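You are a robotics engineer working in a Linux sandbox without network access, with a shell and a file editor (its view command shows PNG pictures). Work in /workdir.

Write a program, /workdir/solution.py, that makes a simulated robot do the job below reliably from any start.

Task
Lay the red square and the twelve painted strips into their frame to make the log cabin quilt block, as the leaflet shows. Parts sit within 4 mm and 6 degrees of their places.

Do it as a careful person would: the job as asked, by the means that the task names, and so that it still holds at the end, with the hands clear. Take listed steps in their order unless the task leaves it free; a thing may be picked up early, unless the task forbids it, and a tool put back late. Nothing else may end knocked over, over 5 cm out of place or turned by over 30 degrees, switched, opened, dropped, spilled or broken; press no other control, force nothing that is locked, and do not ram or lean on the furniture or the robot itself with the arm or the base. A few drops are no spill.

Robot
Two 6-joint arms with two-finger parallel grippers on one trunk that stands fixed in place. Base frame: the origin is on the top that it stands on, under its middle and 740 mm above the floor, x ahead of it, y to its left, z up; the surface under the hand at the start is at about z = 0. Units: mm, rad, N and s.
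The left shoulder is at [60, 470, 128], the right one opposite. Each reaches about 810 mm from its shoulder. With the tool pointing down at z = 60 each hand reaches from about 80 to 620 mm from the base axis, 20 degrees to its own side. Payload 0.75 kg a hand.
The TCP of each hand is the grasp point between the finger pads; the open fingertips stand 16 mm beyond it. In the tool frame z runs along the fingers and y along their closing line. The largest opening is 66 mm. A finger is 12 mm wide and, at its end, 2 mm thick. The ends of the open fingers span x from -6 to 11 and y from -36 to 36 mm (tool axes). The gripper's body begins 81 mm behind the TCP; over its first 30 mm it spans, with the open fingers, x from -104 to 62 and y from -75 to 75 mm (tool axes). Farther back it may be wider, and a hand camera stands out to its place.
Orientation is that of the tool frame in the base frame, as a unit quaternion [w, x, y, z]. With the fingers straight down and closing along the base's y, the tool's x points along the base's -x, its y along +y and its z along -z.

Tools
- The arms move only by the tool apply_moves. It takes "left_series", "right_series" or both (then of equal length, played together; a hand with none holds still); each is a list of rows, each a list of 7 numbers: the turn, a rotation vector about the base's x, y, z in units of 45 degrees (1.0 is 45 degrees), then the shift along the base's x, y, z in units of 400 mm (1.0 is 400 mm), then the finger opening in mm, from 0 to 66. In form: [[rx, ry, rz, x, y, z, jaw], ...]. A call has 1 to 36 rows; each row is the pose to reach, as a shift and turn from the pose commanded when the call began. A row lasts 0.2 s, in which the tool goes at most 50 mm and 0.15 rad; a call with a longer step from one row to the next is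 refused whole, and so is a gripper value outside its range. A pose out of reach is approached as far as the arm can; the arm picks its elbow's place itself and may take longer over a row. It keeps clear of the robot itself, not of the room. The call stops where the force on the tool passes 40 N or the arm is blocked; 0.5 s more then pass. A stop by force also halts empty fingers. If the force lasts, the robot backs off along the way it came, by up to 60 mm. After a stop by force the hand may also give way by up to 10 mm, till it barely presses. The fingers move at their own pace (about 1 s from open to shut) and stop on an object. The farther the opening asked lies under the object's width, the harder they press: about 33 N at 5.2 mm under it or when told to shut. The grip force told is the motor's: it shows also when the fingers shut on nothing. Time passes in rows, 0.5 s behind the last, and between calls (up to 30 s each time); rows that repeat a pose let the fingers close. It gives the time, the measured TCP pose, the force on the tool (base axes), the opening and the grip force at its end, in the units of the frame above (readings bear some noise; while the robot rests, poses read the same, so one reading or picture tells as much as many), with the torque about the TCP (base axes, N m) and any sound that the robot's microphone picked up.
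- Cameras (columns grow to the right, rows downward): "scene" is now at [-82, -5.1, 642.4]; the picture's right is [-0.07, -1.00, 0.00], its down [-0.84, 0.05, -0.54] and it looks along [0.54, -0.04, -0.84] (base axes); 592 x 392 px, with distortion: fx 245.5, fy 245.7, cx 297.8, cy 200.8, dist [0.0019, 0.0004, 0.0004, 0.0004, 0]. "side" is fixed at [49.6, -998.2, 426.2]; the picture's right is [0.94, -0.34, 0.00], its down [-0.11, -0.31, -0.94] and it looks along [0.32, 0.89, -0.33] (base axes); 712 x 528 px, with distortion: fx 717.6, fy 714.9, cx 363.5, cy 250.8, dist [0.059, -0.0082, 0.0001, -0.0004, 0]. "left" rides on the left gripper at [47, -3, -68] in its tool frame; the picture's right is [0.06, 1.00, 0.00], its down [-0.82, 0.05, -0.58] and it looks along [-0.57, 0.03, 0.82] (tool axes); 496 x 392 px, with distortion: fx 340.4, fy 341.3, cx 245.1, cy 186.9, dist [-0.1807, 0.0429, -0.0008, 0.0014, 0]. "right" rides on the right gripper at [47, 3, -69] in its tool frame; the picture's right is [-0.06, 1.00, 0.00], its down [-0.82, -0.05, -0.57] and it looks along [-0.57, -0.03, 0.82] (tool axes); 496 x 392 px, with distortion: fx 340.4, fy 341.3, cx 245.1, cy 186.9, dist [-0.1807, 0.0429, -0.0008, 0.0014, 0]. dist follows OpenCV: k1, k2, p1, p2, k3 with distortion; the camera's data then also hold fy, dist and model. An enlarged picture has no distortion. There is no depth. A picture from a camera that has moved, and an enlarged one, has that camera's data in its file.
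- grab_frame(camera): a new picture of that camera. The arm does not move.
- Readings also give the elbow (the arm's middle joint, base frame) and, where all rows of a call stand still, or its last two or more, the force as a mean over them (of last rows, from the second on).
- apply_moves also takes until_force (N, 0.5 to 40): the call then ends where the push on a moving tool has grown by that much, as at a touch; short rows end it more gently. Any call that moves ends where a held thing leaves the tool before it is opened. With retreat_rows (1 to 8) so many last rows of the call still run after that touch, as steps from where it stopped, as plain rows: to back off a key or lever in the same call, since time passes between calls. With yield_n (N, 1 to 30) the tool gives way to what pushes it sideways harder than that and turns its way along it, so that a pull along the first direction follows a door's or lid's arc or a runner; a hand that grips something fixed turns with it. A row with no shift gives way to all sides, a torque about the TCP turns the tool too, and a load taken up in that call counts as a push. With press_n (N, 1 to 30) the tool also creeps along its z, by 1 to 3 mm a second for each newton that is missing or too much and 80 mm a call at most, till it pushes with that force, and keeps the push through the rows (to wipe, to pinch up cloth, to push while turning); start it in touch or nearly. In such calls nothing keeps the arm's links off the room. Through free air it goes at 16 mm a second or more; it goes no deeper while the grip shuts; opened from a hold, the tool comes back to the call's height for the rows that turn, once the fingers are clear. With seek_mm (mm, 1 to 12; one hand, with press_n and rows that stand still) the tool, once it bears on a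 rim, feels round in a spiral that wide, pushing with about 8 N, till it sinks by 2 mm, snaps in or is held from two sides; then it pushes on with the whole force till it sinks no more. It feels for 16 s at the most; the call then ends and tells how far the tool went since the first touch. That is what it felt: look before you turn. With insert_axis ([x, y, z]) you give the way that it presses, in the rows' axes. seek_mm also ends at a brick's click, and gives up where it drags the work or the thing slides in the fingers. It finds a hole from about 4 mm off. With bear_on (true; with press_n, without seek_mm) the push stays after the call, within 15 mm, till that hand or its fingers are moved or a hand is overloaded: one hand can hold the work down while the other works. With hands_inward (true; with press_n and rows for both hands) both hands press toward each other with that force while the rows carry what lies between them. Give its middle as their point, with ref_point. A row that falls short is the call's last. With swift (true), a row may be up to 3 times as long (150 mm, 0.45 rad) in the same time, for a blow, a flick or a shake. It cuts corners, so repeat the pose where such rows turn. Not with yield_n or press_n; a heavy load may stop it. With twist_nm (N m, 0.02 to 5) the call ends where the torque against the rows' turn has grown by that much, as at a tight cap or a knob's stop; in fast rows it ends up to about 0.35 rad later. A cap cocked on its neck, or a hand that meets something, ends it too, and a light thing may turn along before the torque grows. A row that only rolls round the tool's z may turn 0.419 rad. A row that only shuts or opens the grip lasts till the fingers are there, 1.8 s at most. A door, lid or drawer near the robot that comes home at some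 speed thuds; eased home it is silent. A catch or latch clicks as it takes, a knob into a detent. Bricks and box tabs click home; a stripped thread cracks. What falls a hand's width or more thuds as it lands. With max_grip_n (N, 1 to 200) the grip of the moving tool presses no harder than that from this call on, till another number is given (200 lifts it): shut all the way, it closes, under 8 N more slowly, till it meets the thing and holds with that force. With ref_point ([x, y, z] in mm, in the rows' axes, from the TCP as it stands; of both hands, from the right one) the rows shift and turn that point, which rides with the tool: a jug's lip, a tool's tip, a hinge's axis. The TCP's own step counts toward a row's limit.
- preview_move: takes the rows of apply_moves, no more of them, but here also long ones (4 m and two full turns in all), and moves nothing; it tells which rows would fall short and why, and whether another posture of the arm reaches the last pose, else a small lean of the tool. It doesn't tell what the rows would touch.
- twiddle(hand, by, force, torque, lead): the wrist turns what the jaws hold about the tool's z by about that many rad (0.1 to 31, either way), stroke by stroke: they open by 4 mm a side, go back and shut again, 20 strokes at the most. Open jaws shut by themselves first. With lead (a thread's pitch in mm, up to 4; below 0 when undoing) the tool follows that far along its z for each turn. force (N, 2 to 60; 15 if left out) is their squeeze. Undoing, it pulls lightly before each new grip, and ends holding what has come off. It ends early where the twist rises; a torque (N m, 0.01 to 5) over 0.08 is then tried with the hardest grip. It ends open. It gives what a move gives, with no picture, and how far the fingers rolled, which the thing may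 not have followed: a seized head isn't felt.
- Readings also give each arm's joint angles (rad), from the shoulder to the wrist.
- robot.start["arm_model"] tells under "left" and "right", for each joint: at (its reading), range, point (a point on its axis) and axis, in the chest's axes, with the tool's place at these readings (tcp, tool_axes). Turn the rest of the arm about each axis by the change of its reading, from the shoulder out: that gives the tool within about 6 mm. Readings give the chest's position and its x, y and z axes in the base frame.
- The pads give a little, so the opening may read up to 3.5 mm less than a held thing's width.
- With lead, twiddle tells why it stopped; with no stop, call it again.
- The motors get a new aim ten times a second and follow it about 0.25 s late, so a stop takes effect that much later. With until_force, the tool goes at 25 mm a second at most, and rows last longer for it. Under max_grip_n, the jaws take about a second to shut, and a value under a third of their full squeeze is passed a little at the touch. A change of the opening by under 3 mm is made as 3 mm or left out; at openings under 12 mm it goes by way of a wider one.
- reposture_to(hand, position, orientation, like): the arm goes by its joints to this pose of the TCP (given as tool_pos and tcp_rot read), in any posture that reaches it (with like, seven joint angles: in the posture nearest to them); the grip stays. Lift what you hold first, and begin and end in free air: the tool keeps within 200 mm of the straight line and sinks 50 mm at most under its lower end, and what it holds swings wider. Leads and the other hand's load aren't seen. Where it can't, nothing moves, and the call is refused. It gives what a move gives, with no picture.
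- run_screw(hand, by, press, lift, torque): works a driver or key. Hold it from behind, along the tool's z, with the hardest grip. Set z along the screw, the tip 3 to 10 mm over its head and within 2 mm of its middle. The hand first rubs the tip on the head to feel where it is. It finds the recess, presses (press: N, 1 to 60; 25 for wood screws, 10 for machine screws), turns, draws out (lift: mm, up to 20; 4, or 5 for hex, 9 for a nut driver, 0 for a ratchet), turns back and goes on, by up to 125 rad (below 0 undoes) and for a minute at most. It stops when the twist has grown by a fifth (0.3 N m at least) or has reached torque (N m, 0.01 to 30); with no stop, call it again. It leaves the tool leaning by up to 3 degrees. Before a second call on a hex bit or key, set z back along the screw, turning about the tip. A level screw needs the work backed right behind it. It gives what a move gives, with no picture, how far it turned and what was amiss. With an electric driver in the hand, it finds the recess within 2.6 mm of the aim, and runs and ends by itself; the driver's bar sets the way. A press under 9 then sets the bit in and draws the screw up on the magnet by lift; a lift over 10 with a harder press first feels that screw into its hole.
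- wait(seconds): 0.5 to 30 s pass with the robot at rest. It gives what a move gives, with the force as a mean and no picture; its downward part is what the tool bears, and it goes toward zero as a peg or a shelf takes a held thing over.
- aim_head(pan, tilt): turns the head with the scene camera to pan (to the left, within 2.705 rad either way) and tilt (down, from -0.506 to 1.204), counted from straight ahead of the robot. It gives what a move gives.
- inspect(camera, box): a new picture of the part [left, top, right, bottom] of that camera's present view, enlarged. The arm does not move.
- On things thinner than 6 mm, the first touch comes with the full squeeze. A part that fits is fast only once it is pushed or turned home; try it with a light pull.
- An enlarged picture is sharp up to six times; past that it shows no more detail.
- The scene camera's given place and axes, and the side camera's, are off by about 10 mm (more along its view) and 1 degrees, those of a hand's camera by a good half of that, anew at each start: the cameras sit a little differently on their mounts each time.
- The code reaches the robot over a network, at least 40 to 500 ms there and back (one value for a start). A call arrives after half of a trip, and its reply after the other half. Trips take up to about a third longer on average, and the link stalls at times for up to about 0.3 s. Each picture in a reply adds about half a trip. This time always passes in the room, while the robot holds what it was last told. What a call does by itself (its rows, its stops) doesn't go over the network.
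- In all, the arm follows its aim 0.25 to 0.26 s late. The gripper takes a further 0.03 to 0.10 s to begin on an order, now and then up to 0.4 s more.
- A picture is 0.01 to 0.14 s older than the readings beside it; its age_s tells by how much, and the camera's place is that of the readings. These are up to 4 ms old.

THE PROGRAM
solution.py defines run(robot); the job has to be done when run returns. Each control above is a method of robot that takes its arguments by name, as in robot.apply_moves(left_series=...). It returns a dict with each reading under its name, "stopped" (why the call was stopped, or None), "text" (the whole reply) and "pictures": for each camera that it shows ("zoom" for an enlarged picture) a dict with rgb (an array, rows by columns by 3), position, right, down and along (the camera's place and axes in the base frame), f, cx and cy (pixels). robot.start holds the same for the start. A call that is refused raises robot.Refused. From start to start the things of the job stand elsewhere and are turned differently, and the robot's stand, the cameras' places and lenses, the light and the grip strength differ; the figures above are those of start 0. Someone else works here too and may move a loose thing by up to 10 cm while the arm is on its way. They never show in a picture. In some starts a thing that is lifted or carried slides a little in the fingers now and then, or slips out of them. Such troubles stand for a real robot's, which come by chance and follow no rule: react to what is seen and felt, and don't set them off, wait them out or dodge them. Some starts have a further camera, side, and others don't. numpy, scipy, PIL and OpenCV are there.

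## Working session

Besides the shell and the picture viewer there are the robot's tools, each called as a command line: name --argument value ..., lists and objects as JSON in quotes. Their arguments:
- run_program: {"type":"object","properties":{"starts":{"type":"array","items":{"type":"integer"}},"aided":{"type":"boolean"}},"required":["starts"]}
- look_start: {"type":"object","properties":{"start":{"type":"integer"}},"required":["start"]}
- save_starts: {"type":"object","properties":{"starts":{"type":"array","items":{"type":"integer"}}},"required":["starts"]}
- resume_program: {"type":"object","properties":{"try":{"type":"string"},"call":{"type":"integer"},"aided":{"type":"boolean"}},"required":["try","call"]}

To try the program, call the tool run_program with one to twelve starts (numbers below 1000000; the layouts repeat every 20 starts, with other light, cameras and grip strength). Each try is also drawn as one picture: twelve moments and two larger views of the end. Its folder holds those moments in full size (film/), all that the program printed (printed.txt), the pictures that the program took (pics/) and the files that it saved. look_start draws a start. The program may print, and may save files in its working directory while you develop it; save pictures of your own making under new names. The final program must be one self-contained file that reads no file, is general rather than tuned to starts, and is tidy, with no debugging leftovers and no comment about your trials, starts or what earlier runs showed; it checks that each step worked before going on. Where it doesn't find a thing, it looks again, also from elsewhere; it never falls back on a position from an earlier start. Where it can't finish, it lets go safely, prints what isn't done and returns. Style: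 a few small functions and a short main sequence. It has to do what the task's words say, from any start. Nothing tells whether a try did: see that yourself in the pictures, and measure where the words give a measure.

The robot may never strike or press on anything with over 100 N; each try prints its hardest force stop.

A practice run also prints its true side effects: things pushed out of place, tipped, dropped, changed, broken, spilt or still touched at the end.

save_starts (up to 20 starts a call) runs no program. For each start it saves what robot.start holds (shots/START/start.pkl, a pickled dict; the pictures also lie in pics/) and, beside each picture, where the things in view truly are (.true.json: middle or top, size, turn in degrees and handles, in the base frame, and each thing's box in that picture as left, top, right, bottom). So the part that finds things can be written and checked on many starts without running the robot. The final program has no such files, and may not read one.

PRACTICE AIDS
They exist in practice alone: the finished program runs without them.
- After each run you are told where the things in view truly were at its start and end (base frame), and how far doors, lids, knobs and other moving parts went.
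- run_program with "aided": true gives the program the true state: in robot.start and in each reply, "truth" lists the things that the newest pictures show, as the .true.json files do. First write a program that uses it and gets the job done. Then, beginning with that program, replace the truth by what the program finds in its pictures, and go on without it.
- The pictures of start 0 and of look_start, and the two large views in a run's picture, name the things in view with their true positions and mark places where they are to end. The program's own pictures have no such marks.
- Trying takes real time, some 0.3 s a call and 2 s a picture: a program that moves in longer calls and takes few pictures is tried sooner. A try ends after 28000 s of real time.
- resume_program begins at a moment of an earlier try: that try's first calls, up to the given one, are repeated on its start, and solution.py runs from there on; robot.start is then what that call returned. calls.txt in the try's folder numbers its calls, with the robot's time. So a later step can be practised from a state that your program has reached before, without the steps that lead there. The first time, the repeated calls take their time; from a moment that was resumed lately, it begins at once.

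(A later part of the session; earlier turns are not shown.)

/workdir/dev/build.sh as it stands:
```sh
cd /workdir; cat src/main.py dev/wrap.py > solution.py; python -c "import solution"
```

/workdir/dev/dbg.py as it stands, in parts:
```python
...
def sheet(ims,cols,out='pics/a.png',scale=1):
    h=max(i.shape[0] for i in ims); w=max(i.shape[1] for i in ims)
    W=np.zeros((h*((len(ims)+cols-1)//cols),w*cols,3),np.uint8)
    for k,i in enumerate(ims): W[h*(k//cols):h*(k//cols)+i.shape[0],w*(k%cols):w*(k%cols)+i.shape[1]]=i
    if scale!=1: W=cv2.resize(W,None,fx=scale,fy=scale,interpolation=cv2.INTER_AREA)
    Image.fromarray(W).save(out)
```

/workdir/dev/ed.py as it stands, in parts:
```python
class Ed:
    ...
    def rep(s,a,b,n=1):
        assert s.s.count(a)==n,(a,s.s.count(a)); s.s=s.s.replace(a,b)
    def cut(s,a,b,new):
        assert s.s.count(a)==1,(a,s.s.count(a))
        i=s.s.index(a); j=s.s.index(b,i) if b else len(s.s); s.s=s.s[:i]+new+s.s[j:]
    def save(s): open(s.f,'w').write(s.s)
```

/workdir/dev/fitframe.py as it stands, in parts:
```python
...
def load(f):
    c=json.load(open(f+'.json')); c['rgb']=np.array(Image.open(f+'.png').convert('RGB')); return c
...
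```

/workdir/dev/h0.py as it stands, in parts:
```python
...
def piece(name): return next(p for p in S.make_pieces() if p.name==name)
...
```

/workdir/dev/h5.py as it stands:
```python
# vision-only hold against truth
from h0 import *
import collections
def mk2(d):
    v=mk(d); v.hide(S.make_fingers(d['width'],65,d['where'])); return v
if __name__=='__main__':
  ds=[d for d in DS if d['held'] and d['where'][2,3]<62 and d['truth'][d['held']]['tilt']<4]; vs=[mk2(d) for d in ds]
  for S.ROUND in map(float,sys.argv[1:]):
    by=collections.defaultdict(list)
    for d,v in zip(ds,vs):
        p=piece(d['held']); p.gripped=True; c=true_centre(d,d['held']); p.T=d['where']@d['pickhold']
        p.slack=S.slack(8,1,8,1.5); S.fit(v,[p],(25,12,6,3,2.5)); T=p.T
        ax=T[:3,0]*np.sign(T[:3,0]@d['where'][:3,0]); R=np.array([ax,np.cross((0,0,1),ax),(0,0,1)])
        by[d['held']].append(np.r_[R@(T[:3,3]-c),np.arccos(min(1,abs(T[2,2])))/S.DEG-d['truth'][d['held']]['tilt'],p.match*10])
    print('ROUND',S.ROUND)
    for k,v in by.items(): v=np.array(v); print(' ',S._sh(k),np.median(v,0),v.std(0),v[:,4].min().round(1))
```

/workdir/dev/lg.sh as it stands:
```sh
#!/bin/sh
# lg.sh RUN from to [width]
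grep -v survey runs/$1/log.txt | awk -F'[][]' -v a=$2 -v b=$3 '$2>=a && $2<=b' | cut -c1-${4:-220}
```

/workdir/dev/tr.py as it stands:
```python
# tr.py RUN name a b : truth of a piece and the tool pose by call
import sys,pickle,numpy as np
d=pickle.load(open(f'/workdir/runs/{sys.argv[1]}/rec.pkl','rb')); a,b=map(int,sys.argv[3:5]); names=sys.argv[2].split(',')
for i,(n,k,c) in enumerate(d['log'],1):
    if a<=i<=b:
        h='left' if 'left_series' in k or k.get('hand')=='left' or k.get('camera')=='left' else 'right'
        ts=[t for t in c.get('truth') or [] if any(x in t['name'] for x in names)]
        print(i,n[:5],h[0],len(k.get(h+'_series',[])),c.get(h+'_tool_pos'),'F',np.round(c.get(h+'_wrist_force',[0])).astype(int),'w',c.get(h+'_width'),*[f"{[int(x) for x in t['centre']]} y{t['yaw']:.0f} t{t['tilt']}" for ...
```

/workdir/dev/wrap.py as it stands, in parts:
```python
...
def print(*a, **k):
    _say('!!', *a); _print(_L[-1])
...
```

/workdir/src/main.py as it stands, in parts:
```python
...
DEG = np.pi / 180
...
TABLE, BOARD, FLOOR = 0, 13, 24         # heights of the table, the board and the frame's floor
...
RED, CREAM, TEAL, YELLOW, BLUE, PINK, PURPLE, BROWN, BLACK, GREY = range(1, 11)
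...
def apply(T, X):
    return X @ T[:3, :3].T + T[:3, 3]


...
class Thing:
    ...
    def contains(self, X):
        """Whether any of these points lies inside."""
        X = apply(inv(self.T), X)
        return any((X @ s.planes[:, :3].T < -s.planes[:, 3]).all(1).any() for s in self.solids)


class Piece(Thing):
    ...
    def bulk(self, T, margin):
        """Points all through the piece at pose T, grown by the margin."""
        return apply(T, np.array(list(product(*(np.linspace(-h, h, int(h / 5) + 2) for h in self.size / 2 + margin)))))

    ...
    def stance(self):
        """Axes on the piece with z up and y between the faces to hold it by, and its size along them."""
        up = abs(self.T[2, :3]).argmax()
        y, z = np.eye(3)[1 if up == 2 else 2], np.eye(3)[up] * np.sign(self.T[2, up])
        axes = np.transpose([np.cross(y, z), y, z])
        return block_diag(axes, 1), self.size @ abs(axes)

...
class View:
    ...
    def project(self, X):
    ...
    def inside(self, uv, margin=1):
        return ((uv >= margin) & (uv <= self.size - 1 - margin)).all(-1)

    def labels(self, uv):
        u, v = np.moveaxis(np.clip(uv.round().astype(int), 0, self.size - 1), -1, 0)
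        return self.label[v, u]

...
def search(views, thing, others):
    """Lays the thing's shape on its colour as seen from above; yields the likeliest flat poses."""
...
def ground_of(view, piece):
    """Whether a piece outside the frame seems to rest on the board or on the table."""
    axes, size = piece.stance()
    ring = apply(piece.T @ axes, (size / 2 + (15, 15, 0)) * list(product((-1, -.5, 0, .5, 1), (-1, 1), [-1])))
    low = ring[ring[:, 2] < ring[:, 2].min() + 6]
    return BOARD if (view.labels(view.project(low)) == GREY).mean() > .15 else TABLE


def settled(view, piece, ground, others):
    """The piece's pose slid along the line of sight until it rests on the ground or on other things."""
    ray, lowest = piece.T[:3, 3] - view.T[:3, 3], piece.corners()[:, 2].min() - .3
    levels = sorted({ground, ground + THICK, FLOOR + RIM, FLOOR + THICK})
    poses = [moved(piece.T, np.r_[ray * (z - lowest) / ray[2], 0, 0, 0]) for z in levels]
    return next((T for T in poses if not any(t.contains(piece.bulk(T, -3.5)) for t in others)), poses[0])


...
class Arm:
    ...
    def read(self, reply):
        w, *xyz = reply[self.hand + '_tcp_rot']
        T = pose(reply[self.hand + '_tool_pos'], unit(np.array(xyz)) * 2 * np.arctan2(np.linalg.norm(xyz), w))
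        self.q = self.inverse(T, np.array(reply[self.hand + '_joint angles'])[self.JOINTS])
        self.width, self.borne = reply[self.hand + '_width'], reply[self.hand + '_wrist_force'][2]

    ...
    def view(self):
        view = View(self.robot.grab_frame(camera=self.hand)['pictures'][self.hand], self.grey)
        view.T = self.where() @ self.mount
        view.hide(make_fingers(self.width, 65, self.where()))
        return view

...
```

```bash
cd /workdir; cat dev/d2.py dev/replay.py dev/dump.py; ls runs/016_start415 | head; ls runs/016_start415/pics | wc -l; du -sh runs ds; df -h . | tail -1
```

```text
# d2.py RUN:n,n RUN:n ... draw fits after look() with each run's own code
import sys, importlib.util, subprocess, pickle
if sys.argv[1]=='one':
    run,want=sys.argv[2].split(':'); want=list(map(int,want.split(',')))
    spec=importlib.util.spec_from_file_location('solution',f'/workdir/runs/{run}/solution.py'); m=importlib.util.module_from_spec(spec); sys.modules['solution']=m; spec.loader.exec_module(m)
    from dbg import *
    ims=[]; old=S.Arm.sight
    def sight(arm,v,things):
        out=old(arm,v,things)
        if S._R[0].n in want: ims.append(draw(v,things)); ims.append(labels(v)); print(run,S._R[0].n,'grey',v.grey)
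        return out
    S.Arm.sight=sight; S._print=lambda *a:None
    try: S.run(Replay(run,max(want)+1))
    except Done: pass
    pickle.dump(ims,open(f'/tmp/d2_{run}.pkl','wb'))
else:
    ps=[subprocess.Popen([sys.executable,__file__,'one',a]) for a in sys.argv[1:]]
    [p.wait() for p in ps]
    from dbg import *
    sheet(sum((pickle.load(open(f'/tmp/d2_{a.split(":")[0]}.pkl','rb')) for a in sys.argv[1:]),[]),4,scale=.45)
"""replay a recorded run offline: python dev/replay.py RUN [ncalls]"""
import sys, pickle, glob, json, numpy as np
from PIL import Image
class Done(BaseException): pass
class Replay:
    replay=True
    class Refused(Exception): pass
    def __init__(s, run, stop=10**9, strict=False):
        d=pickle.load(open(f'/workdir/runs/{run}/rec.pkl','rb'))
        s.start,s.log,s.i,s.stop,s.strict=d['start'],d['log'],0,stop,strict
        s.files=sorted([f for f in glob.glob(f'/workdir/runs/{run}/pics/*.png') if not f.split('/')[-1].startswith('000_')], key=lambda f:int(f.split('/')[-1].split('_')[0]))
        s.k=0
    def __getattr__(s,name):
        def call(**kw):
            if s.i>=min(len(s.log),s.stop): raise Done()
            n,k,r=s.log[s.i]; s.i+=1
            if n!=name: print('DIVERGED at',s.i,n,name); raise Done()
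            r=dict(r); r['pictures']={c:dict(p) for c,p in r['pictures'].items()}
            for c,p in r['pictures'].items():
                s.last=s.files[s.k]; p['rgb']=np.array(Image.open(s.files[s.k]).convert('RGB')); s.k+=1
            return r
        return call
def picfile(run,call):
    r=Replay(run); k=sum(len(x[2]['pictures']) for x in r.log[:call-1]); return r.files[k]
if __name__=='__main__':
    sys.path.insert(0,'/workdir'); import solution
    try: solution.run(Replay(sys.argv[1], int(sys.argv[2]) if len(sys.argv)>2 else 10**9))
    except Done: pass
# dump.py RUN : replays with the run's own code and stores every hand-camera look
import sys, importlib.util, pickle, copy
run=sys.argv[1]
spec=importlib.util.spec_from_file_location('solution',f'/workdir/runs/{run}/solution.py'); m=importlib.util.module_from_spec(spec); sys.modules['solution']=m; spec.loader.exec_module(m)
from dbg import *
R=Replay(run); out=[]; old=S.Job.look; oldpick=S.Job.pick; st={}
def look(job,arm):
    d=dict(run=run,hand=arm.hand,mount=arm.mount,grey=arm.grey,width=arm.width,where0=arm.where(),held=arm.held and arm.held.name,hold0=arm.hold,pickhold=st.get('hold'),pickn=st.get('n'),
           things={t.name:(t.T,t.slack,getattr(t,'laid',None)) for t in job.scene.things()},target=st.get('target'))
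    try: return old(job,arm)
    finally:
        d.update(n=R.i,file=R.last,pic=R.log[R.i-1][2]['pictures'][arm.hand],where=arm.where(),hold=arm.hold,truth=dict(S._R[0].truth)); out.append(d)
def pick(job,arm,piece,grip):
    st['target']=piece.name
    try: r=oldpick(job,arm,piece,grip)
    finally: st['target']=None
    st['hold']=arm.hold; st['n']=R.i; return r
S.Job.look=look; S.Job.pick=pick; S._print=lambda *a:None
import os; os.chdir('/tmp')
try: S.run(R)
except Done: pass
pickle.dump(out,open(f'/workdir/ds/{run}.pkl','wb')); print(run,len(out),R.i,len(R.log))
calls.txt
film
film.png
log.txt
pics
printed.txt
rec.pkl
solution.py
540
2.1G	runs
9.0M	ds
/dev/vda        252G  3.6G   78G   5% /
```

```bash
cd /workdir/dev; timeout 550 python d2.py 016_start415:422,424 ; cat dbg.py
```

```text
016_start415 422 grey [143.8 128.4 112.4]
016_start415 424 grey [143.8 128.4 112.4]
import numpy as np, cv2, pickle, json, sys
from PIL import Image
sys.path[:0]=['/workdir','/workdir/dev']
import solution as S
from replay import *
np.set_printoptions(precision=1,suppress=True,linewidth=200)
PAL=np.array([(128,128,128),(255,0,0),(255,255,255),(0,200,180),(255,255,0),(0,60,255),(255,150,220),(140,0,220),(130,60,0),(0,0,0),(190,190,190)],np.uint8)
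def draw(view,things,s=2,others=(),reach=2.5):
    im=cv2.resize(np.clip(view.raw,0,255).astype(np.uint8),None,fx=s,fy=s,interpolation=cv2.INTER_CUBIC)
    things=[t for t in things if view.shows(t)]
    if things:
        owner,X,slope,off,w=S.find_edges(view,things,list(others),reach)
        if len(X):
            for p,o,ww in zip((view.project(X)+.5)*s-.5,off,w):
                cv2.circle(im,(int(round(p[0])),int(round(p[1]))),1 if s<3 else 2,(255,0,0) if ww==0 else (0,255,0) if abs(o)<1.2 else (255,0,255),-1)
    return im
def labels(view,s=2): return cv2.resize(PAL[view.label],None,fx=s,fy=s,interpolation=cv2.INTER_NEAREST)
def sheet(ims,cols,out='pics/a.png',scale=1):
    h=max(i.shape[0] for i in ims); w=max(i.shape[1] for i in ims)
    W=np.zeros((h*((len(ims)+cols-1)//cols),w*cols,3),np.uint8)
    for k,i in enumerate(ims): W[h*(k//cols):h*(k//cols)+i.shape[0],w*(k%cols):w*(k%cols)+i.shape[1]]=i
    if scale!=1: W=cv2.resize(W,None,fx=scale,fy=scale,interpolation=cv2.INTER_AREA)
    Image.fromarray(W).save(out)Traceback (most recent call last):
  File "/workdir/dev/d2.py", line 20, in <module>
    sheet(sum((pickle.load(open(f'/tmp/d2_{a.split(":")[0]}.pkl','rb')) for a in sys.argv[1:]),[]),4,scale=.45)
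    ~~~~~^^^^^^^^^^^^^^^^^^^^^^^^^^^^^^^^^^^^^^^^^^^^^^^^^^^^^^^^^^^^^^^^^^^^^^^^^^^^^^^^^^^^^^^^^^^^^^^^^^^^^^
  File "/workdir/dev/dbg.py", line 23, in sheet
    Image.fromarray(W).save(out)
    ~~~~~~~~~~~~~~~~~~~~~~~^^^^^
    fp = builtins.open(filename, "w+b")
FileNotFoundError: [Errno 2] No such file or directory: 'pics/a.png'
```

```bash
cd /workdir; sed -i "s#out='pics/a.png'#out='/workdir/pics/a.png'#" dev/dbg.py; cd dev; python - <<'E'
from dbg import *
sheet(pickle.load(open('/tmp/d2_016_start415.pkl','rb')),2,scale=.6)
E
```

```text
(no output)
```

View /workdir/pics/a.png

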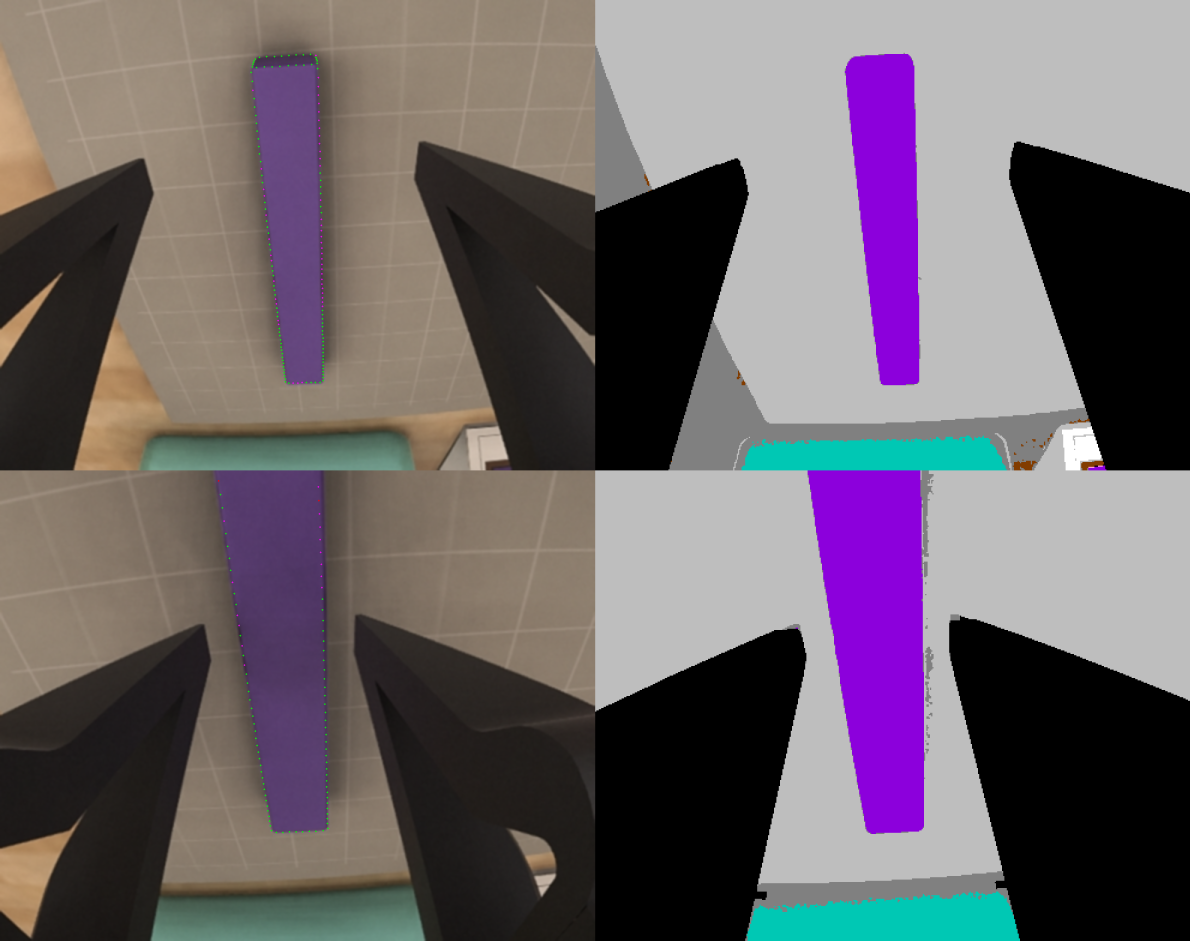

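```bash
cd /workdir; for r in 013 014 016; do echo == $r; grep -h '!!' runs/${r}_*/log.txt | grep -v -e NUDGE -e 'block is laid' | sed 's/^\[[0-9]*\] !! //' | cut -c1-110 | sort | uniq -c | sort -rn; done; cat dev/a3.py; grep -h "hold \[" runs/01[46]*/log.txt | grep -v PICK | awk '{gsub(/[\[\]]/," "); print $5}' | sort -n | awk '{a[NR]=$1} END{print NR, a[1],a[5],a[10],a[20],a[int(NR*.1)],a[int(NR/2)],a[int(NR*.9)],a[NR-10],a[NR]}'
```

```text
== 013
     34 the short cream strip is out of reach
     17 the frame has moved
      2 the left arm stopped: stopped in row 6 (left hand): the held thing left the tool; the commanded pose is now th
      1 the right arm stopped: stopped in row 9 (right hand): the force on the tool passed its limit at 52 N (the read
      1 the right arm stopped: stopped in row 6 (right hand): the held thing left the tool; the commanded pose is now 
      1 the right arm stopped: stopped in row 4 (right hand): the held thing left the tool; the commanded pose is now 
      1 the left arm stopped: stopped in row 8 (left hand): the held thing left the tool; the commanded pose is now th
      1 the left arm stopped: stopped in row 19 (left hand): the held thing left the tool; the commanded pose is now t
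      1 Not in place: short cream strip, long cream strip, short teal strip, long teal strip, short yellow strip, long
== 014
     21 the long cream strip is out of reach
      4 the fingers missed the short blue strip
      1 the left arm stopped: stopped in row 8 (left hand): the held thing left the tool; the commanded pose is now th
      1 the frame has moved
      1 Not in place: long cream strip, short blue strip, long blue strip, short pink strip, long pink strip, short pu
== 016
      7 the fingers missed the long teal strip
      2 the right arm stopped: it fell short
      2 the frame has moved
      2 the fingers missed the short pink strip
      2 the fingers missed the long blue strip
      1 the right arm does not reach that far
      1 the fingers missed the long purple strip
      1 Not in place: short pink strip, long purple strip
# per lay: true offset in hand before the release, after it, after the rise; and what the program thought
import sys,pickle,re,glob,numpy as np
sys.path.insert(0,'/workdir'); import solution as S
P={p.name:p for p in S.make_pieces()}
def rel(tr,name):
    f,t=tr['quilt block frame'],tr[name.replace('red','center')]
    fy=((f['yaw']+45)%90-45); F=S.pose((*f['centre'][:2],24),(0,0,fy*S.DEG)); T=F@P[name].place
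    e=S.apply(S.inv(T),np.array(t['centre'],float)); m=90 if 'red' in name else 180
    return np.r_[e,(t['yaw']-S.heading(T)/S.DEG+m/2)%m-m/2,t['tilt']]
rows=[]
for run in sys.argv[1:]:
    d=pickle.load(open(f'{run}/rec.pkl','rb')); L=[l for l in open(f'{run}/log.txt') if 'survey' not in l]
    tr={}; hist=[]
    for n,k,c in d['log']:
        for t in c.get('truth') or []: tr[t['name']]=t
        hist.append(dict(tr))
    name=None
    for i,l in enumerate(L):
        if 'PICKED' in l: w=l.split(); name=next(n for n in P if S._sh(n).split()[0]==w[3]); hand=w[2]; lean=re.search(r'lean (\S+)',l)[1]
        m=re.match(r'\[(\d+)\] jaw (\S+) (\S+)',l)
        if m and float(m[2])>0 and name and 'move' in L[i-1]:
            n=int(m[1]); a,b,c=(rel(hist[min(j,len(hist))-1],name) for j in (n-1,n,n+3))
            if abs(a[:2]).max()<15:
                mv=re.search(r'n (\d) err \[(.*?)\] F(\S+)',L[i-1]); e=np.array(mv[2].split(),float)
                f=hist[n-1]['quilt block frame']; R=(S.spin(((f['yaw']+45)%90-45)*S.DEG)@P[name].place)[:3,:3]; e[:3]=R.T@e[:3]
                rows.append((run[-3:],S._sh(name),hand[0],lean,a,b,c,e,int(mv[1]),mv[3],n))
            name=None
f=lambda v:' '.join(f'{x:4.0f}' for x in v)
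pickle.dump(rows,open('/tmp/rows.pkl','wb'))
for r in rows:
    if abs(r[6][:2]).max()>2.6 or abs(r[6][3])>3 or r[6][4]>1: print(r[0],r[10],r[1],r[2],r[3].rjust(3),'| held',f(r[4]),'| open',f(r[5]),'| risen',f(r[6]),'| cmd err',r[7][[0,1,2,5]].round(1),r[8],r[9])
A,B,C,E=(np.array([r[k] for r in rows]) for k in (4,5,6,7))
print(len(rows)); print('held',A.mean(0).round(1),A.std(0).round(1)); print('drop',(B-A).mean(0).round(1),(B-A).std(0).round(1)); print('rise',(C-B).mean(0).round(1),(C-B).std(0).round(1)); print('cmd',E.mean(0).round(1),E.std(0).round(1))
901 -7. -5.2 -3.6 -2.6 -1.5 -0.1 1.6 3.5 4.8
```

```bash
cd /workdir; python dev/a3.py runs/014_* runs/016_* | tail -60 | cut -c1-170; python - <<'E'
import pickle,numpy as np
rows=pickle.load(open('/tmp/rows.pkl','rb'))
A,B,C=(np.array([r[k] for r in rows]) for k in (4,5,6))
for lo,hi in ((0,7),(7,8.6),(8.6,9.6),(9.6,10.6),(10.6,11.6),(11.6,13),(13,30)):
    m=(A[:,2]>=lo)&(A[:,2]<hi)
    if m.any(): print(lo,hi,m.sum(),'drop y',(C-A)[m,1].mean().round(1),(C-A)[m,1].std().round(1),'tilted',(C[m,4]>1).sum())
E
```

```text
300 304 spin r  -0 | held    1   -1   12    0    2 | open    1    0    2    0   11 | risen    1    0    2    0   11 | cmd err [-0.5  0.2  0.6 -0.1] 4 -0
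303 65 scre r   0 | held    0    0   10    0    2 | open    3    1    0    0    0 | risen    3    1    0    0    0 | cmd err [ 0.8 -0.4  0.1  0.3] 1 -0
303 135 ltea r   0 | held    0    0   12    0    1 | open    2    4    0    2    0 | risen    2    4    0    2    0 | cmd err [ 0.4 -0.4  0.8 -0.1] 1 -0
303 241 sblu l -10 | held    1   -3   14    0    1 | open    0    0    4    0   43 | risen    0    0    4    0   43 | cmd err [ 0.5 -3.3  3.9 -0.3] 4 1
304 64 scre r  -0 | held    0    0    8    0    0 | open    0    4    0   -1    0 | risen    0    4    0   -1    0 | cmd err [ 0.2 -0.3 -0.8  0.2] 2 -1
304 127 stea r   0 | held    1    1    8    0    0 | open    2    3    0   -1    0 | risen    2    3    0   -1    0 | cmd err [ 0.2  0.7 -0.9  0. ] 1 -0
308 101 stea r   0 | held   -1    0   10    0    1 | open    0    3    0   -1    0 | risen    0    3    0   -1    0 | cmd err [-0.9  0.3 -1.  -0.2] 1 -1
309 150 stea l -10 | held    0    1   12    0    0 | open    0    3    0   -2    0 | risen    0    3    0   -2    0 | cmd err [-0.2 -0.1 -0.3  0.2] 2 -2
310 48 red s r   0 | held    1   -1    4    0    1 | open    0   -3    0    0    0 | risen    0   -3    0    0    0 | cmd err [ 0.2 -0.7  0.1  0. ] 1 3
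310 77 scre r   0 | held   -1    1   10    0    1 | open    3    1    0    0    0 | risen    3    1    0    0    0 | cmd err [-0.   0.6 -0.3  0. ] 1 0
310 185 syel r  20 | held   -2    1   10    0    2 | open   -3    1    0    1    0 | risen   -3    1    0    1    0 | cmd err [-0.6  0.2  0.2 -0. ] 1 1
313 85 lcre r  10 | held   -2    0   10    0    1 | open   -3    0    0    1    0 | risen   -3    0    0    1    0 | cmd err [-0.5  0.2  0.4 -0.1] 1 -1
313 260 lblu r   0 | held    0    0   12    0    0 | open    0    4    0    0    0 | risen    0    4    0    0    0 | cmd err [ 0.8 -0.4  0.3  0.2] 2 -3
314 69 scre r   0 | held    1   -0   12    0    0 | open    2    3    0    8    0 | risen    2    3    0    8    0 | cmd err [0.  0.4 1.6 0.2] 4 -2
314 253 lyel r   0 | held    1   -0   10    0    0 | open    1    4    0    0    0 | risen    1    4    0    0    0 | cmd err [ 0.1 -0.3 -0.3  0. ] 1 -2
316 66 scre r   0 | held   -1    0   12    0    1 | open   -1    0    0   -5    0 | risen   -1    0    0   -5    0 | cmd err [-0.2 -0.3  0.7 -0.2] 4 -1
316 96 lcre r   0 | held   -1    0   14    0    2 | open   -1    6    0    3    0 | risen   -1    6    0    3    0 | cmd err [ 0.5 -0.2  0.3 -0.1] 1 0
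316 260 lblu r   0 | held   -2   -0   12    0    0 | open   -3    5    0    2    0 | risen   -3    5    0    2    0 | cmd err [-1.   0.1  0.4  0.3] 2 -0
319 219 sblu l -20 | held    3    1   14    0    1 | open    3    1    0    0    0 | risen    3    1    0    0    0 | cmd err [ 1.8 -0.1 -1.5  0. ] 4 2
401 66 scre r   0 | held   -1   -1    8    0    1 | open   -1    1    0   -4    0 | risen   -1    1    0   -4    0 | cmd err [ 0.  -1.1 -0.2 -0.1] 3 -1
401 371 lpin r -10 | held   -4   -0   10    0    1 | open   -3   -0    0    0    0 | risen   -3   -0    0    0    0 | cmd err [ 0.1  0.4 -0.8 -0. ] 1 -1
402 184 lyel r   0 | held    0    1   10    0    1 | open    0    3    0   -1    0 | risen    0    3    0   -1    0 | cmd err [-0.1  0.5 -0.8  0. ] 1 -1
403 396 spur l  10 | held   -3   -1   10    0    1 | open   -3   -1    0    0    0 | risen   -3   -1    0    0    0 | cmd err [-0.3  0.3 -2.6  0.1] 6 -0
405 116 stea r   0 | held    0    0   10    0    0 | open    1    4    0   -1    0 | risen    1    4    0   -1    0 | cmd err [ 0.4  0.1 -0.8  0.1] 1 -2
405 358 spur l  10 | held   -3   -1   12    0    1 | open   -3    0    0    0    0 | risen   -3    0    0    0    0 | cmd err [ 0.4  0.8 -0.4  0. ] 2 0
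406 155 ltea r  -0 | held   -2    0   12   -1    1 | open   -3    0    0   -1    0 | risen   -3    0    0   -1    0 | cmd err [-0.8  0.1  0.5 -0.3] 1 0
406 206 syel r  -0 | held   -1    1   10    0    0 | open   -1    5    0    0    0 | risen   -1    5    0    0    0 | cmd err [-1.2  0.5  0.2 -0.2] 2 -0
407 152 ltea r   0 | held   -1    1   10    0    0 | open   -3    3    0    3    0 | risen   -3    3    0    3    0 | cmd err [-0.6  0.6 -0.4  0.1] 1 -1
407 250 sblu r  -0 | held    0    1   10    1    0 | open    1    3    0    2    0 | risen    1    3    0    2    0 | cmd err [1.  0.6 0.  0.1] 3 -0
407 321 spin r  -0 | held    4   -2   10    0    1 | open    4    0    0    0    0 | risen    4    0    0    0    0 | cmd err [ 0.9 -0.5 -0.2 -0.3] 2 -0
410 201 lyel r   0 | held    1   -1   10    0    0 | open    1    3    0    0    0 | risen    1    3    0    0    0 | cmd err [ 0.8 -1.1 -0.2 -0.1] 2 0
411 68 scre r   0 | held   -0    0    8    0    1 | open   -1    3    0   -1    0 | risen   -1    3    0   -1    0 | cmd err [-0.4 -0.4  0.5  0.1] 1 -1
415 75 scre r   0 | held   -1    1    8    0    1 | open   -1    3    0    4    0 | risen   -1    3    0    4    0 | cmd err [-0.5  1.5 -1.1 -0.1] 4 2
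415 207 syel r  -0 | held    0   -0   12    0    0 | open   -0   11    0    2    0 | risen   -0   11    0    2    0 | cmd err [-0.2 -0.   0.1  0. ] 2 -1
415 436 lpur r   0 | held   -1   -2   16    0    1 | open   -1   -2   14   -1   11 | risen    0    1    4    1   49 | cmd err [-0.3 -0.3 -0.2 -0.3] 2 -0
417 68 scre r  -0 | held    1    1    8    0    0 | open    0    1    0   -5    0 | risen    0    1    0   -5    0 | cmd err [ 1.1  1.3 -1.1 -0.2] 4 -0
426 89 scre r   0 | held    0    0    8    0    1 | open   -3    0    0    1    0 | risen   -3    0    0    1    0 | cmd err [ 1.1  0.  -0.6  0.2] 4 -0
426 346 spin r  -0 | held    3   -1   12    0    1 | open    3    0    0    1    0 | risen    3    0    0    1    0 | cmd err [ 0.9 -0.1 -0.1  0.1] 2 -1
426 436 lpur r   0 | held   -2   -3   16    0    1 | open   -2   -1    8    1   48 | risen   -2   -1    8    1   48 | cmd err [-0.8 -0.9 -0.3  0.4] 2 -1
308
held [-0.2 -0.1  9.5  0.   0.7] [1.  0.8 2.4 0.4 0.8]
drop [ 0.1  0.6 -8.9  0.  -0.4] [0.8 1.2 2.3 1.2 3.8]
rise [ 0.   0.  -0.   0.   0.1] [0.1 0.2 0.5 0.1 2.2]
cmd [ 0.1  0.2 -0.2  0.   0.  -0. ] [0.6 0.6 0.9 0.2 0.2 0.2]
0 7 25 drop y 0.0 0.9 tilted 0
7 8.6 51 drop y 0.5 1.0 tilted 0
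8.6 9.6 101 drop y 0.6 1.0 tilted 0
9.6 10.6 63 drop y 0.6 1.0 tilted 0
10.6 11.6 47 drop y 0.8 1.8 tilted 1
11.6 13 14 drop y 0.6 1.6 tilted 0
13 30 7 drop y 2.1 2.0 tilted 3
```

```bash
cd /workdir; sh dev/lg.sh 016_start426 418 520 250 | sed 's/ red(.*\(spur.*\)/ ... \1/' | cut -c1-200; python dev/tr.py 016_start426 "long purple" 420 432
```

```text
[420] BLOCK frame [382.1 -98.4 24. ] -1.0 tilt 0 m0.86 red(-0.3,-0.7,0d m67)=-1,0 scre(0.9,-0.1,0d m100)=1,-1 lcre(0.0,-1.2,0d m100)=0,-1 stea(-0.5,0.6,1d m97)=-1,0 ltea(0.3,0.7,1d m99)=0,0 syel(1.2,-
[422] sight right True at [293.1 -469.9 74.7] innov [-0. 0.1 0.4 0.1 -0. -0. ] fix [-0. 0.1 0.3 0.1 -0. -0. ] frame:24/1.00 lpur:130/0.86
[424] sight right True at [312.5 -396.2 28.5] innov [0.2 0.1 -0.3 0. -0. -0. ] fix [0.1 0.1 -0.2 0. -0. -0. ] frame:16/1.00 lpur:75/0.85
[425] move right [311.2 -395.9 14. ] n 1 err [1. 0. 0.4 0.2 0. -0.3] F6
[426] jaw 0 20.5
[427] PICKED right lpur [311.2 -395.8 12.5] 77.8 tilt 4 m0.85 grip [0. 0. 1.5] lean 0 roll 0 hold [0.3 0. 1.8]
[429] sight right True at [298. -97.1 73.9] innov [-0. 0.1 -0.2 -0. -0. 0.1] fix [-0. 0.1 -0.2 -0. -0. 0.1] frame:25/1.00 red s:37/0.93 scre:14/1.00 lcre:1/1.00 stea:17/0.89 ltea:40/1.00 sblu:2/1.00 l
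[429] hold [0.8 -0. -5.5] rot [-0. 4.5 -0. ] w 20.5
[431] sight right True at [300.3 -96.8 46.7] innov [0.1 -0. 0.2 -0. -0.1 0. ] fix [0.1 -0. 0.2 -0. -0.1 0. ] frame:21/1.00 red s:21/1.00 scre:7/1.00 stea:3/0.60 ltea:33/1.00 sblu:0/0.00 lblu:18/1.00 s
[431] hold [1. -0. -6.9] rot [-0. 5.4 -0. ] w 20.5
[432] move right [298.9 -95.8 41.5] n 1 err [0.3 -0.5 0.5 -0.4 -0. -0.3] F3
[433] sight right True at [299.3 -96.3 41.8] innov [0.1 -0.1 -0.1 -0. -0.1 0. ] fix [0.1 -0.1 -0.1 -0. -0.1 0. ] frame:22/1.00 red s:15/1.00 scre:0/0.00 stea:2/0.67 ltea:29/1.00 sblu:0/0.00 lblu:18/0.
[433] hold [1.1 -0. -7. ] rot [-0. 5.4 -0. ] w 20.5
[435] move right [306.7 -95.7 41.5] n 2 err [0.9 -0.8 -0.3 -0.2 -0.2 0.4] F-1
[436] jaw 25.0 24.5
[441] BLOCK frame [382. -98.4 24. ] -1.0 tilt 0 m0.81 red(-0.2,-0.7,0d m69)=-1,0 scre(0.8,-0.1,0d m100)=1,-1 lcre(0.1,-1.1,0d m100)=0,-1 stea(-0.4,-0.2,-1d m93)=-1,0 ltea(0.3,0.5,1d m100)=0,0 syel(0.6
[443] sight right True at [304. -170.7 75. ] innov [-0.1 -0.2 0.3 0. -0. -0. ] fix [-0. -0.2 0.3 0. -0. -0. ] frame:89/0.57 red s:42/0.70 scre:45/0.98 lcre:57/0.98 stea:57/1.00 ltea:74/0.97 syel:76/0.
[445] sight right True at [293.6 -124.4 50.6] innov [-0.3 0.1 0.2 -0.1 -0.1 -0.1] fix [-0.2 -0. 0.2 -0.1 -0.1 -0. ] frame:72/1.00 red s:32/0.97 scre:44/0.96 lcre:50/0.94 stea:10/0.83 ltea:63/0.97 syel
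[447] move right [307. -125.5 41.2] n 2 err [-0.4 1.7 4.4 0.5 -0.4 -0. ] F12
[448] jaw 0 20.5
[449] PICKED right lpur [307.4 -99.2 39.4] 91.6 tilt 48 m0.98 grip [-26.4 0. 1.5] lean 0 roll 0 hold [-26.4 0. 1. ]
[451] sight right True at [299.2 -124.5 73.7] innov [-0.3 0.2 0.1 -0. 0.1 0.1] fix [-0.3 0.1 0.1 -0. 0.1 0.1] frame:33/1.00 red s:20/0.71 scre:31/1.00 lcre:8/1.00 stea:0/0.00 ltea:34/0.94 syel:22/0.81
[451] hold [-26.4 0. -1.6] rot [0. 1.3 -0. ] w 20.5
[453] sight right True at [298.3 -123.1 49.7] innov [-0.2 0.1 0.3 -0. -0. 0.1] fix [-0.2 0.1 0.3 -0. -0. 0.1] frame:33/1.00 red s:11/1.00 scre:18/1.00 lcre:0/0.00 stea:0/0.00 ltea:30/0.97 syel:18/1.00
[453] hold [-26.4 0. -2.8] rot [0. 1.9 -0. ] w 20.5
[454] move right [298.2 -122.8 41.3] n 1 err [0.5 -0.7 0.6 -0.1 -0. -0.2] F2
[455] sight right True at [298.8 -123.7 41.7] innov [-0.1 -0.1 0.2 -0.1 -0.1 0. ] fix [-0.1 -0.1 0.2 -0.1 -0.1 0. ] frame:31/1.00 red s:8/0.89 scre:15/1.00 lcre:0/0.00 stea:0/0.00 ltea:27/0.96 syel:17
[455] hold [-26.4 0. -2.7] rot [0. 1.9 -0. ] w 20.5
[457] move right [306.1 -122.9 41.2] n 2 err [-0.9 0.7 0.6 0. 0.1 -0. ] F2
[458] jaw 25.0 24.5
[463] BLOCK frame [382. -98.4 24. ] -1.0 tilt 0 m0.85 red(0.4,-0.5,0d m70)=0,0 scre(0.0,-0.2,0d m100)=0,-1 lcre(-0.1,-0.3,0d m100)=0,0 stea(0.4,0.8,1d m87)=0,0 ltea(0.7,-0.4,1d m97)=0,0 syel(-0.5,-0.5
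[463] !! The block is laid.
[463] cpu 74.916067016
420 inspe r 0 None F [0] w None [323, -392, 21] y78 t0 
421 apply r 20 [307.7, -460.1, 89.6] F [0 0 2] w 65.7 [323, -392, 21] y78 t0 
422 grab_ r 0 None F [0] w None [323, -392, 21] y78 t0 
423 apply r 9 [325.6, -388.2, 44.2] F [-4 -2  0] w 35.6 [323, -392, 21] y78 t0 
424 grab_ r 0 None F [0] w None [323, -392, 21] y78 t0 
425 apply r 5 [325.4, -388.0, 30.1] F [0 1 6] w 35.6 [323, -392, 21] y78 t0 
426 apply r 2 [326.4, -388.2, 30.0] F [3 1 3] w 20.5 [326, -393, 21] y79 t0 
427 apply r 8 [326.5, -388.9, 90.3] F [ 0 -1 -5] w 20.5 [326, -394, 81] y78 t0 
428 apply r 15 [307.5, -91.7, 89.3] F [-4 -7 -1] w 20.5 [306, -94, 81] y90 t4 
429 grab_ r 0 None F [0] w None [306, -94, 81] y90 t4 
430 apply r 6 [309.8, -92.5, 61.7] F [ 3  7 -2] w 20.5 [309, -94, 53] y90 t0 
431 grab_ r 0 None F [0] w None [309, -94, 53] y90 t0 
432 apply r 4 [308.8, -92.0, 57.0] F [1 1 3] w 20.5 [308, -93, 48] y90 t1 
```

```bash
cd /workdir/dev; (ls ../runs | grep -E '^01[46]_' | xargs -P2 -n1 python dump.py > /tmp/dump.log 2>&1 &) ; cat h0.py; head -30 h7.py; cat v1.py; cat ed.py
```

```text
from dbg import *
import glob
DS=sum((pickle.load(open(f,'rb')) for f in sorted(glob.glob('/workdir/ds/*.pkl'))),[])
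def mk(d):
    pic=dict(d['pic']); pic['rgb']=np.array(Image.open(d['file']).convert('RGB'))
    v=S.View(pic,d['grey']); v.T=d['where']@d['mount']; return v
def piece(name): return next(p for p in S.make_pieces() if p.name==name)
def things(d,but=None):
    out=[]
    for t in [S.make_frame()]+S.make_pieces():
        if t.name in d['things'] and t.name!=but: t.T,t.slack,t.laid=d['things'][t.name]; out.append(t)
    return out
def true_centre(d,name):
    "in the program's coordinates, by way of the frame"
    f,t=d['truth']['frame'],d['truth'][name]; F=S.pose((*f['centre'][:2],24),(0,0,((f['yaw']+45)%90-45)*S.DEG))
    G=d['things']['frame'][0]
    return S.apply(S.pose(G[:3,3]-F[:3,3]),np.array(t['centre'],float)-(0,0,.25)) if 0 else S.apply(G@S.inv(F),np.array(t['centre'],float)-(0,0,.25))
from h5 import *
want=[a.split(':') for a in sys.argv[1:]]; ims=[]
for d in DS:
    if d['held'] and [d['run'][-3:],str(d['n'])] in want:
        v=mk2(d); p=piece(d['held']); p.gripped=True; p.T=d['where']@d['pickhold']; p.slack=S.slack(8,1,8,3); S.fit(v,[p],(25,12,6,3,2.5))
        ts=things(d,p.name); 
        im=draw(v,[p]+[t for t in ts if t.name=='frame' or t.laid]); ims.append(im); print(d['run'],d['n'],p.name,p.size,d['truth'][p.name]['size'])
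sheet(ims,3,out='../pics/a.png',scale=.6)
# first survey of recorded runs with the present code
from dbg import *
import time
for run in sys.argv[1:]:
    R=Replay(run); rec=S._Rec(R); S._R[0]=rec; S._L.clear()
    k=next(i for i,c in enumerate(R.log) if c[0]=='aim_head'); R.i=k; R.k=sum(len(c[2]['pictures']) for c in R.log[:k])
    for c in R.log[:k+8]:
        for t in c[2].get('truth') or []: rec.truth[t['name'].replace('center', 'red').replace('quilt block ', '')] = t
    sc=S.Scene(rec); t0=time.process_time(); sc.survey()
    off=sc.frame.T[:3,3]-rec.truth['frame']['centre']; off[2]=0
    out=[]
    for p in sc.pieces:
        t=rec.truth[p.name]
        if p.T is None: out.append(f'{S._sh(p.name)} NONE'); continue
        e=p.T[:3,3]-t['centre']-off; tilt=np.arccos(min(1,abs(p.T[2,2])))/S.DEG
        if abs(e).max()>4 or abs(tilt-t['tilt'])>4: out.append(f"{S._sh(p.name)} {e} t{tilt:.0f}/{t['tilt']} m{p.match:.2f}")
    print(run,f'{time.process_time()-t0:.0f}s off',off[:2],' | '.join(out))
class Ed:
    def __init__(s,f='/workdir/src/main.py'): s.f=f; s.s=open(f).read()
    def rep(s,a,b,n=1):
        assert s.s.count(a)==n,(a,s.s.count(a)); s.s=s.s.replace(a,b)
    def cut(s,a,b,new):
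        assert s.s.count(a)==1,(a,s.s.count(a))
        i=s.s.index(a); j=s.s.index(b,i) if b else len(s.s); s.s=s.s[:i]+new+s.s[j:]
    def save(s): open(s.f,'w').write(s.s)
```

```bash
cd /workdir; python - <<'E'
import pickle,glob
for r in sorted(glob.glob('runs/01[346]_*/rec.pkl')):
    d=pickle.load(open(r,'rb'))
    tr={}
    for n,k,c in d['log'][:10]:
        for t in c.get('truth') or []: tr[t['name']]=t
    print(r[5:17],[(t['name'],t['tilt'],t['centre']) for t in tr.values() if ('strip' in t['name'] or 'square' in t['name']) and (t['tilt']>1 or abs(t['centre'][2]-21)>1)])
E
```

```text
013_start15/ [('center square', 32, [181.0, 57.0, 19.0]), ('long teal strip', 17, [438.0, -536.0, 19.0])]
013_start201 [('long blue strip', 90, [341.0, -451.0, 11.0])]
013_start202 []
013_start205 [('long teal strip', 19, [430.0, -539.0, 18.0])]
013_start206 [('long pink strip', 10, [442.0, -533.0, 20.0]), ('short purple strip', 10, [341.0, 354.0, 20.0])]
013_start207 []
013_start208 [('long teal strip', 20, [445.0, -535.0, 19.0])]
013_start209 []
013_start211 [('long pink strip', 22, [420.0, -542.0, 16.0])]
013_start217 [('long purple strip', 22, [452.0, -440.0, 17.0])]
014_start300 []
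014_start303 []
014_start304 []
014_start308 [('long teal strip', 20, [446.0, -535.0, 19.0])]
014_start309 []
014_start310 []
014_start312 []
014_start313 []
014_start314 []
014_start316 []
014_start318 []
014_start319 []
016_start401 [('long blue strip', 90, [341.0, -451.0, 11.0])]
016_start402 []
016_start403 []
016_start405 [('long teal strip', 19, [430.0, -539.0, 18.0])]
016_start406 [('long pink strip', 10, [442.0, -533.0, 20.0]), ('short purple strip', 10, [341.0, 354.0, 20.0])]
016_start407 []
016_start410 []
016_start411 [('long pink strip', 22, [420.0, -542.0, 16.0])]
016_start415 [('center square', 32, [181.0, 56.0, 19.0]), ('long teal strip', 17, [438.0, -536.0, 19.0])]
016_start417 [('long purple strip', 22, [452.0, -440.0, 17.0])]
016_start421 [('long blue strip', 90, [341.0, -451.0, 11.0])]
016_start426 [('long pink strip', 10, [442.0, -533.0, 20.0]), ('short purple strip', 10, [341.0, 354.0, 20.0])]
```

```bash
cd /workdir; cat > /tmp/e.py <<'E'
import sys; sys.path.insert(0,'/workdir/dev')
from ed import Ed
e=Ed()
e.cut('def ground_of(view, piece):','def settled(','''def oddness(view, piece, ground, others):
    """How unlikely a pose is: on the table with board all round its low end, or tilted with nothing to lean on."""
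    axes, size = piece.stance()
    ring = apply(piece.T @ axes, (size / 2 + (15, 15, 0)) * list(product(np.linspace(-1, 1, 9), (-1, 1), [-1])))
    uv = view.project(ring[ring[:, 2] < ring[:, 2].min() + 5])
    seen = [label for label in view.labels(uv[view.inside(uv)]) if label not in (piece.colour, BLACK)]
    board = seen.count(GREY) / max(1, len(seen))
    if ground == TABLE:
        return .3 * board ** 2
    tilted = abs(piece.T[2, :3]).max() < np.cos(1.5 * DEG)
    leans = any(thing.contains(piece.bulk(piece.T, 4)) for thing in others)
    return .06 * (ground == BOARD and board < .15) + .2 * (tilted and not leans)


''')
e.rep("score = piece.match + vague * bonus - .06 * (ground not in (FLOOR, ground_of(view, piece)))","score = piece.match + vague * bonus - oddness(view, piece, ground, others)")
e.save()
E
python /tmp/e.py; sh dev/build.sh; cat /tmp/dump.log; cat dev/h5.py | head -20
```

```text
# vision-only hold against truth
from h0 import *
import collections
def mk2(d):
    v=mk(d); v.hide(S.make_fingers(d['width'],65,d['where'])); return v
if __name__=='__main__':
  ds=[d for d in DS if d['held'] and d['where'][2,3]<62 and d['truth'][d['held']]['tilt']<4]; vs=[mk2(d) for d in ds]
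  for S.ROUND in map(float,sys.argv[1:]):
    by=collections.defaultdict(list)
    for d,v in zip(ds,vs):
        p=piece(d['held']); p.gripped=True; c=true_centre(d,d['held']); p.T=d['where']@d['pickhold']
        p.slack=S.slack(8,1,8,1.5); S.fit(v,[p],(25,12,6,3,2.5)); T=p.T
        ax=T[:3,0]*np.sign(T[:3,0]@d['where'][:3,0]); R=np.array([ax,np.cross((0,0,1),ax),(0,0,1)])
        by[d['held']].append(np.r_[R@(T[:3,3]-c),np.arccos(min(1,abs(T[2,2])))/S.DEG-d['truth'][d['held']]['tilt'],p.match*10])
    print('ROUND',S.ROUND)
    for k,v in by.items(): v=np.array(v); print(' ',S._sh(k),np.median(v,0),v.std(0),v[:,4].min().round(1))
```

```bash
cd /workdir; cat > /tmp/e.py <<'E'
import sys; sys.path.insert(0,'/workdir/dev')
from ed import Ed
e=Ed()
e.cut('def oddness(view, piece, ground, others):','def settled(','''def oddness(view, piece, ground, others):
    """How unlikely a pose is: on the table with board all round its low end, or tilted with nothing to lean on."""
    axes, size = piece.stance()
    ring = apply(piece.T @ axes, (size / 2 + (15, 15, 0)) * list(product(np.linspace(-1, 1, 9), (-1, 1), [-1])))
    label, inside = view.labels(view.project(ring)), view.inside(view.project(ring))
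    low = inside & ~np.isin(label, (piece.colour, BLACK)) & (ring[:, 2] < ring[:, 2].min() + 5)
    board = (label[low] == GREY).sum() / max(1, low.sum())
    tilted = abs(piece.T[2, :3]).max() < np.cos(1.5 * DEG)
    leans = (ground == TABLE and GREY in label[inside]) or any(t.contains(piece.bulk(piece.T, 4)) for t in others)
    return {TABLE: .3 * board ** 2, BOARD: .06 * (board < .15), FLOOR: 0}[ground] + .2 * (tilted and not leans)


''')
e.save()
E
python /tmp/e.py; sh dev/build.sh; cat > dev/n1.py <<'E'
# nudges: size, next size, frame shift
import sys,re,glob,numpy as np
out=[]
for run in sys.argv[1:]:
    L=open(f'{run}/log.txt').read().split('\n'); last=None; pend=None; s=''
    for l in L:
        if 'BLOCK' in l:
            F=np.array(re.search(r'frame \[(.*?)\]',l)[1].split(),float)
            if pend: s+=f' {pend}/{np.linalg.norm(F-last):.0f}'; pend=None
            last=F; nl=l.count('(')
        if 'NUDGE' in l: pend=f'{nl}:'+l.split()[3]
    print(run[-3:],s)
E
python dev/n1.py runs/014_* runs/016_*
```

```text
300  4:2.5/0 8:3.8/0
303  2:3.6/0 5:5.8/0 5:2.6/0 7:2.6/0 7:3.2/0
304  2:4.0/0 4:4.3/0 4:2.7/0 4:2.5/0 7:3.0/0 7:2.9/0
308  4:4.1/0 9:3.4/0
309  2:2.6/0 2:2.6/0 2:2.4/0 4:4.1/0 12:2.5/0
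310  1:2.8/0 2:3.1/0 6:2.8/0 7:10.1/0 7:9.6/0 7:3.4/0 7:3.3/0
312  8:3.2/0
313  3:3.4/0 5:4.2/0 8:3.3/0 8:2.7/0 9:4.1/0 11:2.6/0 12:2.5/0
314  2:7.0/0 4:2.6/0 4:3.0/0 6:3.8/0 7:4.3/0
316  2:2.5/0 3:7.0/0 6:2.5/0 9:7.0/0 9:2.6/0
318  3:2.6/0 3:2.5/0 4:3.0/0 10:2.4/0
319  7:2.4/0 8:2.6/0 10:2.7/0
401  3:3.2/0 5:4.9/0 5:2.7/0 7:3.1/0 8:3.9/0 9:2.7/0 10:2.5/0
402  7:4.3/0 8:2.6/0 10:2.8/0
403  4:2.8/0 5:2.7/0 8:3.5/0 8:2.6/0 8:3.0/0 10:5.3/0 12:3.6/0
405  4:5.1/0 5:2.6/0 6:2.9/0 7:3.0/0 10:3.0/0 12:3.4/0
406  3:2.5/0 5:3.2/0 6:5.3/0 10:2.7/0 10:2.6/0
407  5:5.7/0 8:4.7/0 10:3.5/0
410  2:2.7/0 7:3.2/0 8:4.9/0
411  2:3.6/0 2:2.8/0 5:3.5/0 7:2.4/0 10:2.5/0 11:2.9/0
415  2:4.9/0 6:12.1/0 8:3.3/0 9:3.3/0 10:2.8/0 12:11.1/11 10:10.0/11 8:6.8/0 6:2.6/0 8:2.5/0
417  4:2.7/0 10:2.5/0
421  2:3.4/0 8:2.6/0 9:2.4/0
426  2:3.4/0 3:2.5/0 3:2.5/0 4:2.6/0 10:3.3/0
```

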